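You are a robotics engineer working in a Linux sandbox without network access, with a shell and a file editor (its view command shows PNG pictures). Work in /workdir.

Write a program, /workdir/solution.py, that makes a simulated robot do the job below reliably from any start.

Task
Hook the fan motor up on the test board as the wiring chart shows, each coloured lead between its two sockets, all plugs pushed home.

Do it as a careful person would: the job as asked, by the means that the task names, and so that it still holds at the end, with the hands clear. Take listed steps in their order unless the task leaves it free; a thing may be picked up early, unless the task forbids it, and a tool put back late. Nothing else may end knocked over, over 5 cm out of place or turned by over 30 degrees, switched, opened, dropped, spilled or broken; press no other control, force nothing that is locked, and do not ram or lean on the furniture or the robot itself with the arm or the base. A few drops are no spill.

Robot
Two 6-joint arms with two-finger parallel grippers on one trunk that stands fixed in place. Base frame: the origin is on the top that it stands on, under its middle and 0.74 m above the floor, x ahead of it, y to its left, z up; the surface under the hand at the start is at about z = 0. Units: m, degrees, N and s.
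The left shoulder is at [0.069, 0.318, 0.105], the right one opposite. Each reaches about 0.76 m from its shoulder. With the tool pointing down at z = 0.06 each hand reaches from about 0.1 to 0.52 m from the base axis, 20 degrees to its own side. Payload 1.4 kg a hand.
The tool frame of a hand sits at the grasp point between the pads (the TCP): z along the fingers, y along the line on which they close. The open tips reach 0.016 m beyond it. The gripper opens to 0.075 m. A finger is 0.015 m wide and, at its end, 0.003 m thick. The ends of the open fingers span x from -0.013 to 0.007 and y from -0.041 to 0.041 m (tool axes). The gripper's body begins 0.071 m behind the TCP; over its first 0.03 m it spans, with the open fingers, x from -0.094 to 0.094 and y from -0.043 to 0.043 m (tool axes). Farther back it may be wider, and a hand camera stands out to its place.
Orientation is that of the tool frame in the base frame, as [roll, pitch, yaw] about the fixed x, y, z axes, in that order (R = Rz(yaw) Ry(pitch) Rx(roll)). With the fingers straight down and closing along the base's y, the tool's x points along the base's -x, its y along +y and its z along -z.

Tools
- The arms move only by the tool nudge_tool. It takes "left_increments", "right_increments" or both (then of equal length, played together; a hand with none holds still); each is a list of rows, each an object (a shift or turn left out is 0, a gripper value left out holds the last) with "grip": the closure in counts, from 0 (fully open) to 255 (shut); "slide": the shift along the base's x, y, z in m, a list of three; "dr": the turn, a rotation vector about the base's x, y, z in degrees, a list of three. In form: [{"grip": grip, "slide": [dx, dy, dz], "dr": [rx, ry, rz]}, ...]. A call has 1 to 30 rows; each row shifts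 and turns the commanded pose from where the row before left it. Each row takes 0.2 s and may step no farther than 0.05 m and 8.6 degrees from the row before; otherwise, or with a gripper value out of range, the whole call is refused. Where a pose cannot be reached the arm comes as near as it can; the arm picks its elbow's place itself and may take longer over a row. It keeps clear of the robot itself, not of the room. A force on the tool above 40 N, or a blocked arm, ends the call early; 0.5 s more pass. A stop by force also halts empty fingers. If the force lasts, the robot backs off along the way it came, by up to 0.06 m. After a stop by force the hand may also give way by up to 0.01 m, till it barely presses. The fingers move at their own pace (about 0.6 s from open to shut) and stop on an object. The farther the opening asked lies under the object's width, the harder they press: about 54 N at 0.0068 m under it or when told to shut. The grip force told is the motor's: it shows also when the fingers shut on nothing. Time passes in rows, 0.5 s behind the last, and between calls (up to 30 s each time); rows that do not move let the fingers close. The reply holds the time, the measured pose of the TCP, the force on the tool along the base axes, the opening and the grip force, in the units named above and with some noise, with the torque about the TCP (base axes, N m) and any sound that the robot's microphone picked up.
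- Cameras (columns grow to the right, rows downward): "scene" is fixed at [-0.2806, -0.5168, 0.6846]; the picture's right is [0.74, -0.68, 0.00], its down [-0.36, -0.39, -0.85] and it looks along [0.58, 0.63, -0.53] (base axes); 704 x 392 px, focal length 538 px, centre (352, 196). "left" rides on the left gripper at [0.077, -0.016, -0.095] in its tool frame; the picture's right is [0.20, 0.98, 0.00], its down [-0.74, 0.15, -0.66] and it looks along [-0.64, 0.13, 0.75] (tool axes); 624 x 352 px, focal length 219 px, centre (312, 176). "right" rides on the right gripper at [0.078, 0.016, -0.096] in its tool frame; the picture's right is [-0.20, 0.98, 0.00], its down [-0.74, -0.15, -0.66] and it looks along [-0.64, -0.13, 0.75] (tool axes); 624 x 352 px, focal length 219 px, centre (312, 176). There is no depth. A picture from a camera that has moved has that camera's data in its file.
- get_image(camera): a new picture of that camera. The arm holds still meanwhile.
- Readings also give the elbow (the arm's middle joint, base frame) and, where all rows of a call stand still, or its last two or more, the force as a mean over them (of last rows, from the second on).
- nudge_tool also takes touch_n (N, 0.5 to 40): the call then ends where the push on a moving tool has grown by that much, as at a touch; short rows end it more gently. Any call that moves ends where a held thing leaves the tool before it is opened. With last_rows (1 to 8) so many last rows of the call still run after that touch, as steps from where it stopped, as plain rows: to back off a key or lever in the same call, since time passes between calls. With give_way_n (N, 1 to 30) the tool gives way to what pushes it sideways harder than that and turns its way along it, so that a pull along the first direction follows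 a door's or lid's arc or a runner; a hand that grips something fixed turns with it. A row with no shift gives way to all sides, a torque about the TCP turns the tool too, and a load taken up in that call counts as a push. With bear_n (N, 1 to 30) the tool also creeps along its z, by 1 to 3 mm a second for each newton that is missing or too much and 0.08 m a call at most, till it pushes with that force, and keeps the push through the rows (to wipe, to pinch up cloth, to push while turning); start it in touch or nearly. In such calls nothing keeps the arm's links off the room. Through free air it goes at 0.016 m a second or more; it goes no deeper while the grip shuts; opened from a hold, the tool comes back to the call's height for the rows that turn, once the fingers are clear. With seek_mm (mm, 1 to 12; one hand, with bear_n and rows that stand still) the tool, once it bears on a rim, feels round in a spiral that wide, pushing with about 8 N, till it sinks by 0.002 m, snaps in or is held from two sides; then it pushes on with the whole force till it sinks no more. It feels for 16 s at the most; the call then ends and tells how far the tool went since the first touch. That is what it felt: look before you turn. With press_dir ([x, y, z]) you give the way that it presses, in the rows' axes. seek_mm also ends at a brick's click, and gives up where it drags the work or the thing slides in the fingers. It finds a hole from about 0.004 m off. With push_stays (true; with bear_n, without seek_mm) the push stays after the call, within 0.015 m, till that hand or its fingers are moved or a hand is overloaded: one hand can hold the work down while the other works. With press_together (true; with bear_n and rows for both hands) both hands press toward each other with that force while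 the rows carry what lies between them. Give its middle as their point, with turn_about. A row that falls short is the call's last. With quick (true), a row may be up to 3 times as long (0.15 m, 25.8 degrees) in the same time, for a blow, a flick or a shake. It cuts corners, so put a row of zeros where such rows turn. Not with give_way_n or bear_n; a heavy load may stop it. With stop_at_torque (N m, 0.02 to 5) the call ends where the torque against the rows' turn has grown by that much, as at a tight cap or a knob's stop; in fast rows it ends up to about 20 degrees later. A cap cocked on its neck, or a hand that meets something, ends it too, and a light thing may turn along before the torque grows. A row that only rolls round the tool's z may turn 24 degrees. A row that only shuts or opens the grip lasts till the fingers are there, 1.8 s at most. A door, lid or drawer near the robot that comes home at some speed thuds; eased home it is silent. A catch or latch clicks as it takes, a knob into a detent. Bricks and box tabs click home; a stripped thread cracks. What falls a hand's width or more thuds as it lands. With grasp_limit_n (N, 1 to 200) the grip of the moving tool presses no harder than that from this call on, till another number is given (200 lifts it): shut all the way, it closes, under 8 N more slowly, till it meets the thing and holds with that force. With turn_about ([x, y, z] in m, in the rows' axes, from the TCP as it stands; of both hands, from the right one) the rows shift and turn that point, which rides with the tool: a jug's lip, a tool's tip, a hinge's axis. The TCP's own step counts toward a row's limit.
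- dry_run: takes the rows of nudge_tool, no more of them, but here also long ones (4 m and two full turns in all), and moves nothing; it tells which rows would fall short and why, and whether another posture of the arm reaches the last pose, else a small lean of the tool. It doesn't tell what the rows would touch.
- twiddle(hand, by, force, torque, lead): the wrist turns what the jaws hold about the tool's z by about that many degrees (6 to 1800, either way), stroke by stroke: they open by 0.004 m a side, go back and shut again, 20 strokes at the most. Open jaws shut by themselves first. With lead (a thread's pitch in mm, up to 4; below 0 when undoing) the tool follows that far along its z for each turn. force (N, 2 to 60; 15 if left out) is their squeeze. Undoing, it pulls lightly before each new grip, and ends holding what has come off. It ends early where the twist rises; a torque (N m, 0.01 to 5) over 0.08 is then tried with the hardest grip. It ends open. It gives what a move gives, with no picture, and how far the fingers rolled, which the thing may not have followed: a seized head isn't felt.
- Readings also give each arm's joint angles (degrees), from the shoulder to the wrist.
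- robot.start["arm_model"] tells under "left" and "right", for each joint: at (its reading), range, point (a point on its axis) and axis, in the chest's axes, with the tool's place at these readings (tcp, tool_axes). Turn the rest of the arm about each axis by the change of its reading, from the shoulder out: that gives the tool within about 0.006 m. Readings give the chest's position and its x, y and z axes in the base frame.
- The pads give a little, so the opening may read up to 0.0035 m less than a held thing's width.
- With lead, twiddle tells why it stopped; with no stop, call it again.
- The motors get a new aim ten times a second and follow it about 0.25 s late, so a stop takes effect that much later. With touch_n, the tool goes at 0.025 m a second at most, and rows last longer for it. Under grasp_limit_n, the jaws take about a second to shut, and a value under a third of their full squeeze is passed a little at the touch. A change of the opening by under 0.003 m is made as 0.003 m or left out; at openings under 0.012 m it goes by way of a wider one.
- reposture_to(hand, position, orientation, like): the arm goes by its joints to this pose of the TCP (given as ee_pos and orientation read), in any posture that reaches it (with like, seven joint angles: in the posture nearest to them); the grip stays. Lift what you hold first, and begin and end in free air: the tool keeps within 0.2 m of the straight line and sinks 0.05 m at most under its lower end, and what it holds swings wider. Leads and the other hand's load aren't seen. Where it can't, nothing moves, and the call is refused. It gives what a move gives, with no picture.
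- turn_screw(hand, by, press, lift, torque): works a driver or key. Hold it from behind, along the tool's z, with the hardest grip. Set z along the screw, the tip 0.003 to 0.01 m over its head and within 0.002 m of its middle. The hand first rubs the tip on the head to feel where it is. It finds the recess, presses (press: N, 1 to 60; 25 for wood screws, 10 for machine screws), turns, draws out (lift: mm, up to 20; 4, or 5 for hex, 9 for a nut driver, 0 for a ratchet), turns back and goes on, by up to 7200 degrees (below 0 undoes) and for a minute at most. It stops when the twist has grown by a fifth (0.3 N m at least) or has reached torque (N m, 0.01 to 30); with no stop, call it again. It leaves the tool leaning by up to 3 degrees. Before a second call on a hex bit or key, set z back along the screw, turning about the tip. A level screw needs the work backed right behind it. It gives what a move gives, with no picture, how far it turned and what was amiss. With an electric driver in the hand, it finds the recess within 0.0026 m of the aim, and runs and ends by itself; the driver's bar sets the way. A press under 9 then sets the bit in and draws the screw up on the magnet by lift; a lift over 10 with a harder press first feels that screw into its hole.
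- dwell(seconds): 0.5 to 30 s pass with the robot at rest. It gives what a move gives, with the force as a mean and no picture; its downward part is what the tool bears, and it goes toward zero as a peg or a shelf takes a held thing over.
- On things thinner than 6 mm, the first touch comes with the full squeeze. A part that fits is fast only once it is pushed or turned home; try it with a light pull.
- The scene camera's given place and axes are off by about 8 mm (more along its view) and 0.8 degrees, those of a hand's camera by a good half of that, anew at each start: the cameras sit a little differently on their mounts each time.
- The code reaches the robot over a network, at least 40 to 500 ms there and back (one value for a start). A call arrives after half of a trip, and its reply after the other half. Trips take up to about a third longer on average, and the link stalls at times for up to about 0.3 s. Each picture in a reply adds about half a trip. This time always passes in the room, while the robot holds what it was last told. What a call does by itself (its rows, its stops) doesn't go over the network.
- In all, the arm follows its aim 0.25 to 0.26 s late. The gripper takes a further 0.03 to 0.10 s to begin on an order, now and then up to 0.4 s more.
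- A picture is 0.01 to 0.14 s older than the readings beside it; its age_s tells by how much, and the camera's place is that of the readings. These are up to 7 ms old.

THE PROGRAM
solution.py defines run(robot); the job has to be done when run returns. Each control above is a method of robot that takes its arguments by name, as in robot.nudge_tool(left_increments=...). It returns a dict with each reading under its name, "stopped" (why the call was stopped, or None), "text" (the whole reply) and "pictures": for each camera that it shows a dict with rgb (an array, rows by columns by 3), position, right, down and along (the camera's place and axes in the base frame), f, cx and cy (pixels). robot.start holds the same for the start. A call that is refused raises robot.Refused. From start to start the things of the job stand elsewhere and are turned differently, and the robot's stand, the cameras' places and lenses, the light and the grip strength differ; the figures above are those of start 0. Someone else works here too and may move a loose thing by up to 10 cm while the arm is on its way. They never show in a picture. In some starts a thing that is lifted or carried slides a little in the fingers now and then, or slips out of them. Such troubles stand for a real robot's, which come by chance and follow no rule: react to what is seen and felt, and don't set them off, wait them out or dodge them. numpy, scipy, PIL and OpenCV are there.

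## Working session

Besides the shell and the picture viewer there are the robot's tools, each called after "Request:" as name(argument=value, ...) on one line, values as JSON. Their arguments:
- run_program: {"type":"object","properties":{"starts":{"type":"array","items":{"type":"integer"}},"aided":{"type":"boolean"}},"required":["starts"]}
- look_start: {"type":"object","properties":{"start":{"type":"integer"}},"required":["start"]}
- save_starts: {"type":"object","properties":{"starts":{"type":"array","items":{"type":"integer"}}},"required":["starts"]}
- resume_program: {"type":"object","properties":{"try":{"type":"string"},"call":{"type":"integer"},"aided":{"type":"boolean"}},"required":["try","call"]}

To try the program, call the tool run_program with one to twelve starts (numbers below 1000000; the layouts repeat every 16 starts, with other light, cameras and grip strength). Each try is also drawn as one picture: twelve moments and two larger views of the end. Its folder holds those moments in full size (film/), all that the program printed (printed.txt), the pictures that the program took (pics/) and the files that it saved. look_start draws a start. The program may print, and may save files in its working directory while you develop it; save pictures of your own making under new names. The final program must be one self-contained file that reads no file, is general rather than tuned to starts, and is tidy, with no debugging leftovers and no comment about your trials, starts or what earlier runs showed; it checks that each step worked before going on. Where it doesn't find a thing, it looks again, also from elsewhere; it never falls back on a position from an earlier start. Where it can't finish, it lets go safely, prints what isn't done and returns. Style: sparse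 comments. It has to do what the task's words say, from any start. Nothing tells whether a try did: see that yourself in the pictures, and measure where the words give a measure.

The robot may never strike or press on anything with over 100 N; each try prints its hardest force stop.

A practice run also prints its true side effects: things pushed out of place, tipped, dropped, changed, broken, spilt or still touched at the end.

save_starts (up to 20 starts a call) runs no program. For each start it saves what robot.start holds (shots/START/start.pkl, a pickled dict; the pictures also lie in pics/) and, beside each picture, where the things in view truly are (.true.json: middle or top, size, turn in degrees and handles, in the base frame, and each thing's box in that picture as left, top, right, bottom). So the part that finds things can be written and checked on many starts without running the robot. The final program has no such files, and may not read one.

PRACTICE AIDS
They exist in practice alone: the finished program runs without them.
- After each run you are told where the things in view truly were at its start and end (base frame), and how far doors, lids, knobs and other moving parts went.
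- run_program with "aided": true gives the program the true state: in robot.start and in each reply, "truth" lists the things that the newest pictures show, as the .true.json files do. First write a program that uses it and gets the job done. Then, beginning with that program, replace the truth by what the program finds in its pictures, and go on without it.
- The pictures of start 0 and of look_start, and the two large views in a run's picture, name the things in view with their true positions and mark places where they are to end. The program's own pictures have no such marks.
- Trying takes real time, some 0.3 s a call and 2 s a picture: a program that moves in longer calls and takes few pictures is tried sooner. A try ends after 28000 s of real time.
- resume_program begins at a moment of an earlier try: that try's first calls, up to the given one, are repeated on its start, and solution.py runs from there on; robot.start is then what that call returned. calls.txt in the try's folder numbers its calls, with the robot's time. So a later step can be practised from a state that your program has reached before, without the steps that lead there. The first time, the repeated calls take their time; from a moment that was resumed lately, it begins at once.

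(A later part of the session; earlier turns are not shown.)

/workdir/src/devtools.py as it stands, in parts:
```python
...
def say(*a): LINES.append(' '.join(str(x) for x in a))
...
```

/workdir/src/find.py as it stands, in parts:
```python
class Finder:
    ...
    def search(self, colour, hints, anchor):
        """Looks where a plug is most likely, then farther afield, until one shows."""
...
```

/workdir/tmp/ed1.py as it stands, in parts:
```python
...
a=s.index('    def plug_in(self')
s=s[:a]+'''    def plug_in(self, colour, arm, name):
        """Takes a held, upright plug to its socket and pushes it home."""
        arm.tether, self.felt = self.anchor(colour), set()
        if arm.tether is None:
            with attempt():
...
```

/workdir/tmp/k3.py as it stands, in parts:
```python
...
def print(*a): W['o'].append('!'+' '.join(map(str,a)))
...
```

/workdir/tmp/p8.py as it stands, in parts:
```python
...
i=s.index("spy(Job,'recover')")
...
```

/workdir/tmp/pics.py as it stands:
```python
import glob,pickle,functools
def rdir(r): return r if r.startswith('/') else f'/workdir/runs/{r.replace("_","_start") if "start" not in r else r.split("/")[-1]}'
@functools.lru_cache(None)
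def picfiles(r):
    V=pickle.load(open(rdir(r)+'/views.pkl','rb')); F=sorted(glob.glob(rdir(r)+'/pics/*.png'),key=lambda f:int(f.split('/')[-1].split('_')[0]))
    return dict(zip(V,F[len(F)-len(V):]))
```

Request:
resume_program(try="031_start157", call=481, aided=true)

```text
start 157: the program ran to its end; ended at 1394 s after 96 calls; force stops 0; side effects: none; picture: runs/032_start157/film.png
truly, at the start (base frame, m): brown patch lead middle [0.347, 0.639, 0.003]; brown banana plug middle [0.321, 0.526, 0.007], turned -8.0 degrees; brown banana plug middle [0.359, 0.524, 0.007], turned -176.0 degrees; blue patch lead middle [0.145, -0.094, 0.003]; blue banana plug middle [0.197, 0.009, 0.007], turned 150.0 degrees; blue banana plug middle [0.228, -0.014, 0.007], turned -38.0 degrees; white patch lead middle [0.508, 0.622, 0.003]; white banana plug middle [0.501, 0.506, 0.007], turned 1.0 degrees; white banana plug middle [0.539, 0.51, 0.007], turned -166.0 degrees; yellow patch lead middle [0.395, -0.177, 0.003]; yellow banana plug middle [0.41, -0.066, 0.007], turned 159.0 degrees; yellow banana plug middle [0.448, -0.07, 0.007], turned -20.0 degrees; red patch lead middle [0.171, 0.535, 0.003]; red banana plug middle [0.166, 0.42, 0.007], turned 6.0 degrees; red banana plug middle [0.204, 0.424, 0.007], turned -172.0 degrees; black patch lead middle [0.434, 0.601, 0.003]
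truly, at the end (base frame, m): brown patch lead middle [0.347, 0.639, 0.003]; blue patch lead middle [0.145, -0.094, 0.003]; blue banana plug middle [0.197, 0.009, 0.007], turned 145.0 degrees; blue banana plug middle [0.228, -0.014, 0.007], turned -38.0 degrees; white patch lead middle [0.371, 0.292, 0.065]; white banana plug middle [0.415, 0.274, 0.057], turned 63.0 degrees; white banana plug middle [0.297, 0.244, 0.057], turned 116.0 degrees; yellow patch lead middle [0.331, 0.178, 0.1]; yellow banana plug middle [0.415, 0.238, 0.057], turned 83.0 degrees; yellow banana plug middle [0.297, 0.208, 0.057], turned -141.0 degrees; red patch lead middle [0.375, 0.215, 0.102]; red banana plug middle [0.415, 0.202, 0.057], turned 90.0 degrees; red banana plug middle [0.297, 0.172, 0.057], turned -64.0 degrees; black patch lead middle [0.386, 0.103, 0.065]; black banana plug middle [0.297, 0.108, 0.057], turned -83.0 degrees; black banana plug middle [0.415, 0.166, 0.057], turned -40.0 degrees
undone ['N', 'L', 'IN', 'COM'] setbacks 0 cpu 5
```

```bash
cd /workdir; cat sh.py; ls runs/032_start157 runs/032_start157/pics | head -50; cut -c1-190 runs/032_start157/say.txt | head -50
```

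```text
# usage: sh.py run cols scale [crop x0,y0,x1,y1|-] calls... (run/call allowed) -> tmp/a.png
import sys, glob, cv2, numpy as np
exec(open('/workdir/tmp/pics.py').read())
a=sys.argv[1:]; run,cols,sc,crop=a[0],int(a[1]),float(a[2]),a[3]; ims=[]
for k in a[4:]:
    r,k=k.split('/') if '/' in k else (run,k)
    f=picfiles(r)[int(k)]; im=cv2.resize(cv2.imread(f),(624,352))
    if crop!='-':
        x0,y0,x1,y1=map(int,crop.split(','))
        if 'right' in f: x0,x1=624-x1,624-x0
        im=im[y0:y1,x0:x1]
    im=(255*(im/255)**0.8).astype(np.uint8)
    im=cv2.resize(im,None,fx=sc,fy=sc,interpolation=cv2.INTER_CUBIC if sc>1 else cv2.INTER_AREA).copy()
    cv2.putText(im,f'{r}/{k}',(4,14),0,0.45,(0,255,0),1); ims.append(im)
while len(ims)%cols: ims.append(ims[0]*0)
cv2.imwrite('/workdir/tmp/a.png',np.vstack([np.hstack(ims[i:i+cols]) for i in range(0,len(ims),cols)]))
runs/032_start157:
c508.pkl
c577.pkl
calls.txt
events.pkl
film
film.png
log.pkl
pics
printed.txt
say.txt
solution.py
views.pkl

runs/032_start157/pics:
540_left.json
540_left.png
543_left.json
543_left.png
555_left.json
555_left.png
564_left.json
564_left.png
567_left.json
567_left.png
571_left.json
571_left.png
584_left.json
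584_left.png
596_left.json
596_left.png
621_left.json
621_left.png
635_left.json
635_left.png
   FACE -105 outlet 1 mate at -165
#482 1194.5 l body/snap/travel n4 p[-149  254  170] e[ 0.6 -1.9  0.1] r[-0.4 -0.3 -0.2] F[ 3.1  2.9 -1. ] op 0.0257 
#483 1200.1 l body/snap/travel n13 p[122  54 129] e[ 2.5  1.  -0.2] r[ 0.3 -0.4  0. ] F[0.2 0.4 3.2] op 0.0751 
#484 look l session/body/snap
   FACE -90 outlet 1 mate at -165
#485 1201.8 l unblock/straddle/travel n2 p[121  53 166] e[ 1.5  0.6 -3.8] r[ 0.2  0.5 -0.2] F[-0.4 -0.9 -3.6] op 0.0751 
#486 1203.8 l unblock/straddle/travel n5 p[118  66 108] e[ 0.1  0.7 -2.2] r[-0.   0.4  0.1] F[ 5.9 -0.6  2.1] op 0.0317 
#487 look l unblock/straddle/sight
#488 1206.7 l body/unblock/straddle n7 p[118  54  66] e[-0.7 -0.4  3.9] r[-0.1 -0.4 -0.1] F[-0.3  1.2  2. ] op 0.0317 
#489 1207.7 l session/body/unblock n1 p[116  54  62] e[1.4 0.2 7.3] r[-0.2 -1.   0.1] F[0.2 1.1 5.1] op 0.0317 
#490 1210.1 l session/body/unblock n0 p[113  54  62] e[-2.2 -0.2  7.3] r[-0.  -0.3  0.1] F[-1.   0.2  6. ] op 0.0178 
#491 1211.9 l session/body/unblock n10 p[113  53  96] e[0. 0. 0.] r[0. 0. 0.] F[-0.3  0.4  0.4] op 0.0 ['stopped in row 3 (left hand): the held thing left the tool; the commanded pose is now
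PRINT the left arm stopped: stopped in row 3 (left hand): the held thing left the tool; the commanded pose is now the measured one
#492 1212.9 l unblock/let_go/release n1 p[113  55  96] e[0.1 1.3 0.1] r[-0.   0.   0.2] F[-0.1 -0.1 -0.2] op 0.0 
#493 1214.3 l unblock/let_go/release n0 p[113  55  96] e[-0.4  1.3  0. ] r[-0.   0.1 -0. ] F[-1.3  0.4 -1.4] op 0.0259 
#496 1218.0 l body/unblock/let_go n3 p[114  67 149] e[0.9 1.6 4.2] r[-0.  -0.7 -0. ] F[-6.7 -0.3 -3.4] op 0.0259 
   FACE -98 outlet 1 mate at -165
#497 1219.1 l unblock/straddle/travel n1 p[114  67 169] e[ 0.5  1.7 -0.8] r[ 0.1 -0.  -0. ] F[-2.1 -0.5 -4.1] op 0.0259 
#498 1220.7 l unblock/straddle/travel n4 p[120  67 112] e[-0.9  1.1  2.2] r[-0.   0.2 -0. ] F[6.1 0.1 2.2] op 0.032 
#499 look l unblock/straddle/sight
#500 1223.3 l body/unblock/straddle n7 p[118  54  63] e[-1.3 -0.2  1.4] r[ 0.  -0.1  0. ] F[1.  1.3 2.4] op 0.032 
#501 1224.3 l session/body/unblock n1 p[117  54  61] e[1.2 0.5 6.2] r[-0.1 -1.   0.2] F[1.1 1.5 5.9] op 0.032 
#502 1226.9 l session/body/unblock n0 p[114  55  61] e[-1.7  0.7  6.2] r[ 0.  -0.4  0.4] F[2.  0.5 5.9] op 0.0158 
#503 1229.8 l session/body/unblock n10 p[ 53  -2 124] e[ 1.3  1.2 -1.6] r[ 0.2  0.  -0. ] F[ 7.6 -1.1  3. ] op 0.0085 
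#504 1231.3 l unblock/let_go/release n1 p[ 52  -2 124] e[-1.2 -0.2 -0.3] r[-0.1 -0.2 -0. ] F[2.6 0.4 0.6] op 0.0061 
#505 1232.7 l unblock/let_go/release n0 p[ 52  -2 124] e[-1.2 -0.2 -0.4] r[-0.1 -0.2 -0. ] F[ 3.4 -0.1  1.3] op 0.0261 
#506 1234.1 l body/unblock/let_go n3 p[ 54   9 171] e[-0.7 -2.  -1.4] r[-0.  -0.3 -0.2] F[-4.8 -1.  -4.4] op 0.0261 
   FACE -90 outlet 1 mate at -165
#507 1235.9 l body/snap/travel n5 p[117  54 129] e[-0.8  1.1 -0. ] r[0.1 0.3 0.2] F[8.1 0.6 3.6] op 0.0749 
#508 look l session/body/snap
===== white ['LOW'] cpu 2
#509 1237.9 l fetch/search/travel n2 p[118  54 169] e[-0.   0.9 -1.1] r[ 0.1 -0.  -0. ] F[ 2.1 -0.3 -0.2] op 0.0749 
#510 1243.7 l fetch/search/travel n14 p[-128  351  117] e[ 1.3 -0.8  0.6] r[-0.2 -0.8 -0.1] F[ 0.1 -0.4  2.3] op 0.0749 
#511 look l search/look
   known white ['[-127  185    7] yaw -105 pitch 1 s0.82', '[-21 171  53] yaw -171 pitch 0 s0.45', '[ -6 172  52] yaw -8 pitch -0 s0.38', '[-49 166  41] yaw -78 pitch -1 s0.36']
   plan [-127  185    7] yaw -105 pitch 1 s0.82 -> left cost 1.19 phi 57 open 0.035 to LOW
#512 1246.1 l fetch/travel n2 p[-128  351  167] e[ 1.5 -0.8 -2.8] r[-0.7  0.2  0. ] F[-0.8 -0.8 -4.8] op 0.0749 
#513 1251.7 l fetch/travel n14 p[-127  190   69] e[-1.1  1.1  1.5] r[ 0.2 -0.3  0.2] F[-0.6  0.4  2.2] op 0.0749 
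#514 look l fetch/look
   known white ['[-127  185    7] yaw -105 pitch -0 s0.81', '[  6 167  52] yaw 1 pitch -1 s0.51', '[-40 103  41] yaw -48 pitch -2 s0.35']
   plan [-127  185    7] yaw -105 pitch -0 s0.81 -> left cost 1.37 phi 57 open 0.035 to LOW
#515 1255.0 l fetch/take n6 p[-127  188   34] e[-1.7 -0.5  0.4] r[-0.1  0.2 -0.1] F[1.1 0.6 2.4] op 0.0349 
#516 1256.6 l fetch/take n4 p[-126  188   17] e[-2.  -3.6  4.9] r[-0.7  0.4 -0.3] F[0.6 2.4 5.9] op 0.0349 
#517 1258.4 l take/shut/persist n0 p[-125  188   16] e[-1.  -3.5  4.8] r[-0.8  0.1 -0.1] F[ 0.2 -0.1  3.9] op 0.0122 
   wall [0.014  0.174  1.5708]
#519 1267.7 l pivot/carry/travel n28 p[ 16 205  62] e[1.8 0.  0.3] r[-0.1 -0.5 -0.2] F[ 2.5 -0.8  3.8] op 0.0122 
#520 1269.3 l connect/pivot n0 p[ 15 205  61] e[ 1.1 -0.1 -0.6] r[-0.1 -0.2 -0.1] F[0.3 0.5 1.8] op 0.0128 
#521 1272.3 l connect/pivot n11 p[ 13 180  65] e[ 1.9 14.7  1.3] r[ 4.  -0.2  1. ] F[2.2 3.5 0. ] op 0.013 
#522 1273.7 l connect/pivot n0 p[ 13 180  66] e[ 1.8 14.5  1.4] r[ 4.  -0.4  0.9] F[3.8 5.7 1.2] op 0.0122 
#523 1276.3 l connect/pivot n9 p[ 14 175  80] e[ 1.  19.7  1.2] r[ 5.3 -0.   1.6] F[3.1 5.4 0.2] op 0.0122 
```

```bash
cd /workdir && cat tmp/pics.py; python3 - <<'E'
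import cv2,numpy as np
ims=[cv2.imread(f'runs/032_start157/pics/{k}_left.png') for k in (540,543,555,564,621,635)]
ims=[cv2.resize(i[20:300,150:500],None,fx=1.6,fy=1.6,interpolation=cv2.INTER_CUBIC) for i in ims]
cv2.imwrite('tmp/a.png',np.vstack([np.hstack(ims[:3]),np.hstack(ims[3:])]))
E
python3 tmp/ev.py 032_start157 all | cut -c1-300
```

```text
import glob,pickle,functools
def rdir(r): return r if r.startswith('/') else f'/workdir/runs/{r.replace("_","_start") if "start" not in r else r.split("/")[-1]}'
@functools.lru_cache(None)
def picfiles(r):
    V=pickle.load(open(rdir(r)+'/views.pkl','rb')); F=sorted(glob.glob(rdir(r)+'/pics/*.png'),key=lambda f:int(f.split('/')[-1].split('_')[0]))
    return dict(zip(V,F[len(F)-len(V):]))
## 032_start157
 h-105/-165 h-90/-165 h-98/-165 h-90/-165
508 whi [-127 185 7] y-105 p-0 s0.81 l57>LOW g28 h-90/-165 L1 ok-nosnap pull h-98/-165 SWEEP L6 ok-nosnap pull h-68/-165 SWEEP L2 OK [0.2/0.8]
```

View /workdir/tmp/a.png

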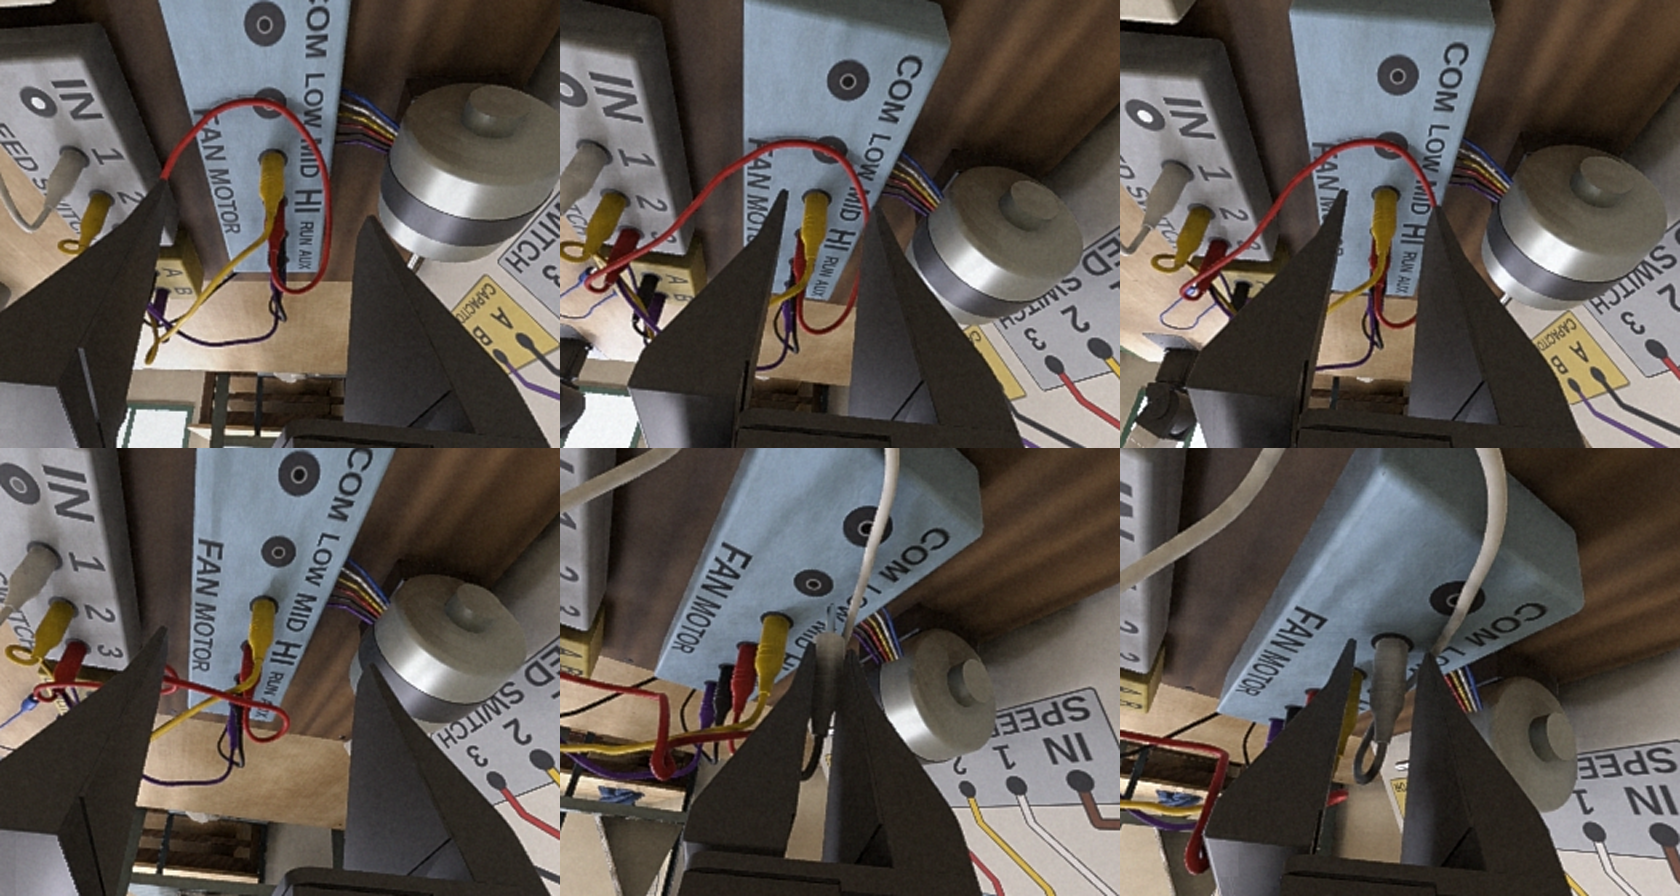

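```bash
cd /workdir && cut -c1-200 runs/032_start157/say.txt | sed -n 50,130p | sed -E 's/ r\[[^]]*\]//; s/ +/ /g' | cut -c1-150; python3 - <<'E'
import cv2,numpy as np
ims=[cv2.imread(f'runs/032_start157/pics/{k}_left.png') for k in (584,596,621)]
ims=[cv2.resize(i[0:300,120:520],None,fx=1.5,fy=1.5,interpolation=cv2.INTER_CUBIC) for i in ims]
cv2.imwrite('tmp/a.png',np.hstack(ims[:3]))
E
```

```text
#523 1276.3 l connect/pivot n9 p[ 14 175 80] e[ 1. 19.7 1.2] F[3.1 5.4 0.2] op 0.0122 
 GAUGE T [13.4 0. 39.9] phi 27.8
#524 1277.6 l connect/pivot n2 p[ 16 179 79] e[1.2 1.9 0.1] F[-4. -2.4 -1.9] op 0.0122 
 FACE -90 outlet 1 mate at -165
#526 1287.7 l approach/carry/travel n30 p[126 53 107] e[-0.6 -1.5 3. ] F[4.9 0.6 2.3] op 0.0122 tip[ 8.2 -1.1 19. ] 
#527 look l approach/sight
#528 1290.4 l approach/land n7 p[126 55 85] e[ 1.6 -2.3 6.4] F[0.7 0.1 7.6] op 0.0122 tip[ 7.1 0.1 -2.5] 
 T [12.2 0. 37.7] phi 27.8 socket corr [ 0.4 -0.1 0. ]
#529 1292.6 l enter/land n7 p[118 53 79] e[ 1.6 -2.6 2.9] F[-4.8 0.1 4.4] op 0.0122 tip[-0.8 -1.2 -5.8] 
#530 1293.8 l seat/shove n2 p[118 54 78] e[ 9.5 -3.5 20.4] F[ 5.2 3.1 14.9] op 0.0122 tip[ 0.5 0.6 -7.1] 
#531 1295.0 l seat/shove n2 p[117 54 77] e[16. -5.7 30.8] F[-3.4 1.6 16.2] op 0.0122 tip[-0.6 1.3 -8.4] 
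#532 1298.1 l seat/shove n11 p[118 57 69] e[17.3 -2.5 24.8] F[ 2.3 2. 15.7] op 0.0122 tip[ -0. 5.1 -15.8] 
 SEATED T [ 9.4 0.8 41.1] phi 26.0 side 0.8
#533 1299.3 l pull/shove n2 p[119 57 72] e[-3. 4.4 -7.9] F[0.7 2.3 2. ] op 0.0122 tip[ 0.9 4.2 -13.2] 
#534 1300.5 l pull/shove n2 p[119 56 73] e[ -8.3 6.2 -19.2] F[-3.3 0.7 -4.2] op 0.0122 tip[ 0.7 3.8 -12.4] 
#535 1303.5 l pull/shove n11 p[120 57 75] e[-11.8 9.5 -27.9] F[ 3.8 1.3 -6.3] op 0.0122 tip[ 1.7 4.9 -10.7] 
#536 1306.6 l pull/shove n11 p[135 45 108] e[-0.3 -0.4 -6.1] F[3.4 0.2 1.8] op 0.0122 tip[21.9 -9.9 23.7] 
#537 1307.6 l insert/pull n1 p[118 51 110] e[-1. -2.3 -0.4] F[-6.7 -1.3 -1.6] op 0.0122 tip[ 0.3 -2.3 24.6] 
 FACE -98 outlet 1 mate at -165
#538 1313.3 l approach/carry/travel n24 p[128 51 101] e[ 0.6 -1.8 -0.2] F[0.9 0. 2.6] op 0.0121 tip[ 9.6 -2.7 15.8] 
#539 look l approach/sight
#540 1316.0 l approach/land n7 p[125 54 85] e[ 1.3 -0.6 8.2] F[0.1 1.2 8.6] op 0.0121 tip[ 7.5 0.2 -0.5] 
 T [13. 0.8 36.7] phi 27.8 socket corr [-0.6 0.2 0. ]
#541 1318.2 l clear/land n7 p[111 54 85] e[ 1.7 -0. 8.5] F[ 4.1 2.2 10.2] op 0.0121 tip[-6.2 0.5 0. ] 
#542 1321.6 l insert/clear n13 p[120 55 80] e[-4.7 14. 1.4] F[-9. 3.6 -2.3] op 0.0121 tip[ 1.8 2.9 -4.3] 
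#543 1322.8 l insert/clear n2 p[117 55 98] e[-1. 3.7 -6.9] F[6.3 0.1 1.9] op 0.0121 tip[-0.8 2.1 13. ] 
#544 1325.0 l enter/land n7 p[117 56 85] e[1.5 0.5 8.6] F[3.9 2.9 9.5] op 0.0121 tip[-0.1 1.7 0. ] 
#545 1327.4 l enter/wiggle n8 p[118 54 85] e[1.3 2.1 7.7] F[4.8 1.7 9.4] op 0.0121 tip[-0. 0.2 0.2] 
#546 1329.8 l enter/land n7 p[116 52 85] e[0.1 0.4 8.5] F[-1.4 1.1 6.8] op 0.0121 tip[-2. -1.6 -0. ] 
#547 1332.2 l enter/wiggle n8 p[116 51 85] e[-0.9 1.9 7.7] F[7.1 0.7 9.8] op 0.0121 tip[-1.6 -2.5 0.2] 
#548 1334.4 l enter/land n7 p[118 55 84] e[ 0.9 -1.4 8.4] F[2.3 1.2 8.4] op 0.0121 tip[ 0.8 0.8 -0.2] 
#549 1336.8 l enter/wiggle n8 p[118 53 85] e[ 0.8 -1.5 7.5] F[5.3 1.6 8.6] op 0.0121 tip[ 0.8 -0.5 0. ] 
#550 1339.1 l enter/land n7 p[118 57 84] e[ 0.9 -0.6 8.5] F[2.6 1.3 7.8] op 0.0121 tip[ 0.5 2.6 -0. ] 
#551 1341.5 l enter/wiggle n8 p[118 55 85] e[0.9 0.3 7.6] F[4.1 1.2 8.2] op 0.0121 tip[0.7 1.4 0.1] 
#552 1343.7 l enter/land n7 p[118 57 84] e[ 1.2 -0.9 8.3] F[0.8 2.1 8.4] op 0.0121 tip[ 0.3 3.3 -0.2] 
#553 1346.1 l enter/wiggle n8 p[119 57 78] e[2.3 0.8 0.8] F[5.6 1.9 5.5] op 0.0121 tip[ 1.4 3.3 -6.7] 
#554 1347.3 l seat/shove n2 p[120 58 72] e[ 6.9 -2.2 15.3] F[ 2.9 0.7 11.8] op 0.0121 tip[ 0.4 1. -12.8] 
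#555 1348.5 l seat/shove n2 p[119 58 69] e[13.1 -5. 27.7] F[ 3. 1.3 18.7] op 0.0121 tip[ 0.1 1.4 -15.8] 
#556 1351.5 l seat/shove n11 p[119 59 68] e[13. -5. 26.5] F[ 4.2 0.9 17.2] op 0.0119 tip[ 0.1 2.3 -17.1] 
 SEATED T [ 8.1 0. 39.9] phi 26.7 side 0.7
#557 1352.8 l pull/shove n2 p[119 58 70] e[-4. 3.4 -7.6] F[-2.9 -1. -2. ] op 0.0119 tip[ -0.4 1.2 -14.2] 
#558 1354.0 l pull/shove n2 p[119 58 71] e[ -7.9 5.8 -18.7] F[-2.4 -0.3 -5.4] op 0.0119 tip[ -0.4 0.9 -13.4] 
#559 1357.0 l pull/shove n11 p[120 58 74] e[-10.2 8.9 -26.7] F[ 4.5 0.1 -7.2] op 0.0119 tip[ 0.8 1.5 -11.2] 
#560 1360.1 l pull/shove n11 p[131 47 104] e[-2.4 0.5 -8.4] F[7.4 1.4 3. ] op 0.0119 tip[ 15. -11.1 19.4] 
#561 1361.1 l insert/pull n1 p[119 53 110] e[-1.6 -2.2 0.5] F[-8. -1.3 -4.5] op 0.0119 tip[-0.2 -3.7 25.4] 
 FACE -68 outlet 1 mate at -165
#562 1366.9 l approach/carry/travel n24 p[123 63 95] e[ 0. 3.1 -6. ] F[ 1.9 -0.2 2.5] op 0.0119 tip[7.9 6.6 9.9] 
#563 look l approach/sight
#564 1369.6 l approach/land n7 p[122 62 84] e[ 3.2 -0.6 8.7] F[1.3 0.6 6.5] op 0.0119 tip[ 6.2 5. -0.8] 
 T [ 9.6 -0.2 37.6] phi 27.8 socket corr [ 0.7 0.7 -0. ]
#565 1371.8 l clear/land n7 p[110 56 84] e[ 4.2 -1.2 9.4] F[3. 2.1 8.4] op 0.0119 tip[-6. -1.1 0.2] 
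#566 1375.2 l insert/clear n13 p[113 63 83] e[-8.8 -7.6 5.7] F[-10.1 -0.2 0.9] op 0.0119 tip[-4.1 4.5 -0.1] 
#567 1376.4 l insert/clear n2 p[117 57 104] e[-0.3 -0.9 -0.2] F[5.4 1.4 2.3] op 0.0119 tip[ 1.1 -0.9 19.9] 
#568 1378.6 l enter/land n7 p[113 57 83] e[ 1.9 -1.6 8.8] F[-3.8 0.3 3.1] op 0.0119 tip[-2.4 -0.8 -0.6] 
#569 1381.0 l enter/wiggle n8 p[116 57 78] e[ 1.4 -0.3 2.3] F[2. 0.2 3.5] op 0.0119 tip[-0.7 0.2 -5.9] 
#570 1382.3 l seat/shove n2 p[115 58 72] e[13. -3. 17.] F[ 3.4 1.6 10.6] op 0.0119 tip[ -0.5 1. -12.2] 
#571 1383.5 l seat/shove n2 p[114 58 67] e[24.6 -5.1 29.1] F[ 0.1 -1. 14.6] op 0.0119 tip[ -1. 1.4 -17. ] 
#572 1386.5 l seat/shove n11 p[115 59 65] e[24.9 -5.4 27.2] F[ 3.9 1. 14.9] op 0.0121 tip[ -0.8 1.6 -18.9] ['heard: snap']
#573 1389.5 l seat/shove n11 p[115 58 65] e[25.1 -4.7 27.3] F[ 1.4 0.1 13.9] op 0.0119 tip[ -0.7 1.4 -18.9] 
 SEATED T [ 7.3 0.4 37.4] phi 26.9 side 0.7
#574 1390.5 l leave/release n1 p[116 58 67] e[ 1. -0.9 1.9] F[-2.9 1.2 3. ] op 0.0119 tip[ 0.5 0.5 -16.9] 
#575 1391.9 l leave/release n0 p[114 57 66] e[-0.8 -1.7 0.5] F[0.5 1.1 2.3] op 0.0259 tip[ -1.5 -0.4 -18.3] 
#576 look l insert/leave
 LIFT LOW 0.2 w0.78
#577 1393.9 l leave/let_go n3 p[105 78 110] e[-1.1 0.5 0.2] F[-0.9 -1. -3.9] op 0.0259 
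```

View /workdir/tmp/a.png

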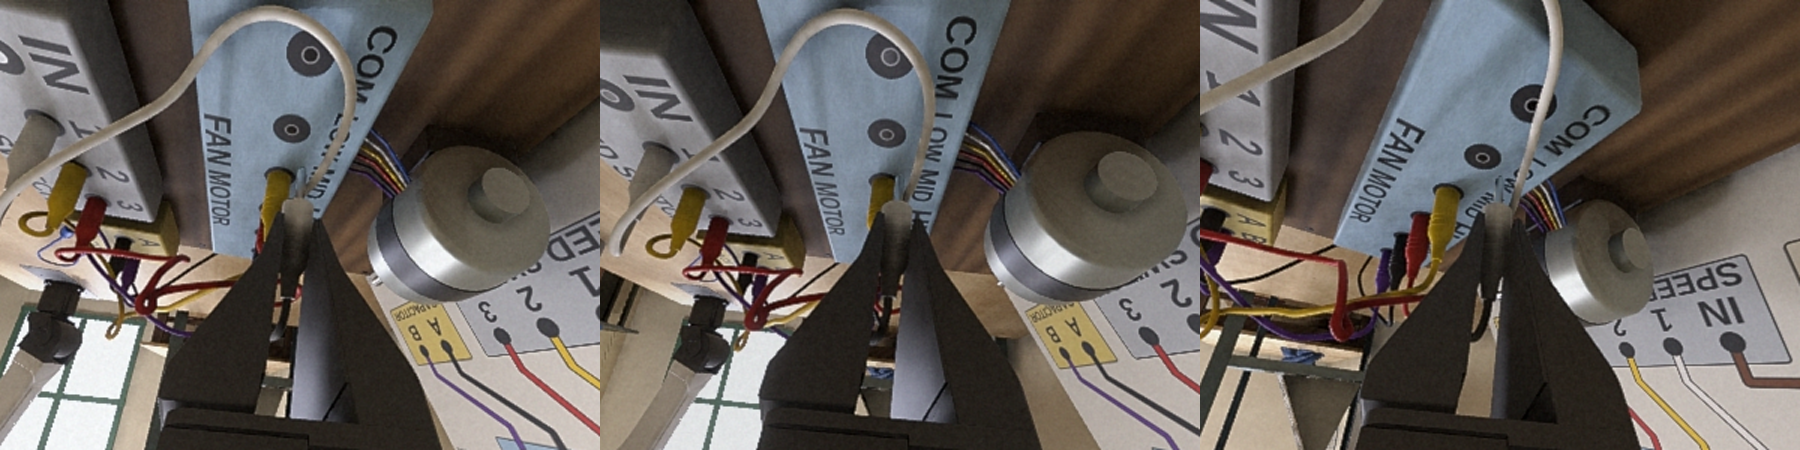

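```bash
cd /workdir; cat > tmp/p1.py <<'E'
import pickle,glob,sys,re
for d in sorted(glob.glob(f'/workdir/runs/{sys.argv[1]}_start*')):
    L=open(d+'/say.txt').read().split('\n'); out=[]; cur=None
    for l in L:
        if l.startswith('====='): 
            if cur and len(cur)>2: out.append(cur)
            cur=[l.split()[1][:4]+':'+l.split()[2].strip("[',]")]
        elif 'seat/shove' in l and cur is not None:
            z=float(re.search(r'tip\[(.*?)\]',l)[1].split()[-1]); s='%.0f'%-z+('*' if 'snap' in l else '')
            if len(cur)>1 and not cur[-1].endswith(';'): cur[-1]+=','+s
            else: cur.append(s)
        elif 'SEATED' in l: cur[-1]+=';'
        elif 'LIFT' in l and len(cur)>1: cur[-1]=cur[-1][:-1]+'['+l.split()[2]+'];'
    if cur and len(cur)>2: out.append(cur)
    print(d[-3:],' | '.join(' '.join(c) for c in out)[:420])
E
python3 tmp/p1.py 031
```

```text
149 brow:L 5,7,15; 12,18*,18[3.5];
150 purp:B 6,7,16; 11,17*,18[0.5];
151 red:3 10,12,18; 14,18,20*,20[0.8];
152 red:HI 12,16,18; 13,17,18; 12,16,18; 13,17,18,20; 12,14,17; 13,19*,19[0.8];
155 yell:2 7,8,14; 12,15,19*,20[0.0]; | yell:MID 14,17,17; 13,19*,19[0.5];
156 whit:1 12,14,17; 12,17*,18[0.2]; | brow:IN 9,12,17; 12,15,19*,19[0.2];
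157 blac:A 12,18*,18[1.5]; 12,18*,18[1.8]; | whit:LOW 9,10,16; 12,14,15; 12,16,17; 11,14,16,20; 12,16,17; 11,14,15,19; | whit:LOW 6,7,10; 10,11,16; 12,16,17; 12,16,17,20; 12,14,16; 12,16,17,20; | whit:LOW 12,16,16; 12,15,16; 12,15,16; 12,15,16,18; 11,16,17; 11,14,16,20; | whit:LOW 12,15,16; 11,14,17; 13,16,16; 12,16,17,19; 13,16,18; 12,15,17,19; | whit:LOW 6,7,11; 11,13,16; 12,16,17; 11,16,17,20; 12,16,17; 12,16,17,20; |
158 blue:COM 5,7,8; 7,9,19*,19[0.2]; | red:3 13,15,17; 14,19*,19[1.0]; | blac:RUN 14,16,18; 13,19*,19[0.2]; | purp:AUX 6,7,14; 13,19*,19[0.2]; | brow:IN 9,11,17; 13,18*,19[0.0];
159 whit:LOW 13,15,17; 14,18*,18[0.5];
160 
161 blac:RUN 6,6,8; 7,8,19*,20[7.0]; 10,12,20*,20[0.2];
177 brow:L 12,15,16; 12,17*,18[1.0];
```

```bash
cd /workdir && cat tmp/f4.py | head -30; for d in runs/031_start*; do echo -n "${d: -3} "; grep -E "SURVEY|===== TAKE" $d/say.txt | sed -E "s/np.float(64|32)//g; s/[()' ]//g; s/SURVEY//; s/=====TAKE/ T:/" | python3 -c "
import sys,re
for l in sys.stdin:
    l=l.strip()
    if l.startswith('{'):
        v=re.findall(r'(\w+):(-?[\d.]+),([\d.]+)',l); print('{',' '.join(f'{n}:{a}/{b}' for n,a,b in v if float(a)>0.85 or float(b)<0.6),'}',end='')
    else: print(l,end=' ')
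print()"; done
```

```text
import sys; exec(open('/workdir/tmp/load.py').read())
def states(r,a,b):
    cell=r.job().cell; M=true_map(r); Z={}
    for n,kw,x in r.log[a:b+1]:
        for t in x.get('truth',[]):
            if t['name'].endswith('plug'):
                c=M(t['centre']); nm=min(WIRING[t['name'].split()[0]],key=lambda n:norm(cell.socket(n)-c))
                if norm((cell.socket(nm)-c)[:2])<.005: Z[nm]=round(t['centre'][2]*1000)
    return Z
if __name__=='__main__':
  for d in sorted(glob.glob(f'/workdir/runs/{sys.argv[1]}_start*')):
    r=Run(sys.argv[1]+'_'+d.split('start')[-1]); ev=[e for e in r.E if e['kind'] in('review','reviewed')]
    if not ev: continue
    Z=states(r,ev[0]['call'],ev[1]['call']); Z2=states(r,ev[2]['call'],10**6)
    print(r.r,len(Z),{n:z for n,z in Z.items() if z!=57},'unseen',[n for n in SOCKETS if n not in Z],'| lifted',{e['name']:Z2.get(e['name']) for e in r.E if e['kind']=='lift'},{n:z for n,z in Z2.items() if z!=57 and n not in [e['name'] for e in r.E if e['kind']=='lift']})
149 {  }
150 {  }
151 T:N T:3 {  }
152 {  }
155 T:A {  }
156 T:B T:B T:3 T:3 T:3 T:3 {  }
157 T:1 T:1 { N:2.8/1.5 L:1.7/1.3 A:1.0/1.2 LOW:11.7/0.0 }T:1 T:N T:L { L:1.0/1.1 LOW:2.3/0.1 }
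158 T:N T:1 {  }
159 {  }
160 {  }
161 T:A T:3 { L:1.0/1.1 }
177 { 1:1.3/3.2 LOW:4.2/1.6 }T:1 T:LOW {  }
```

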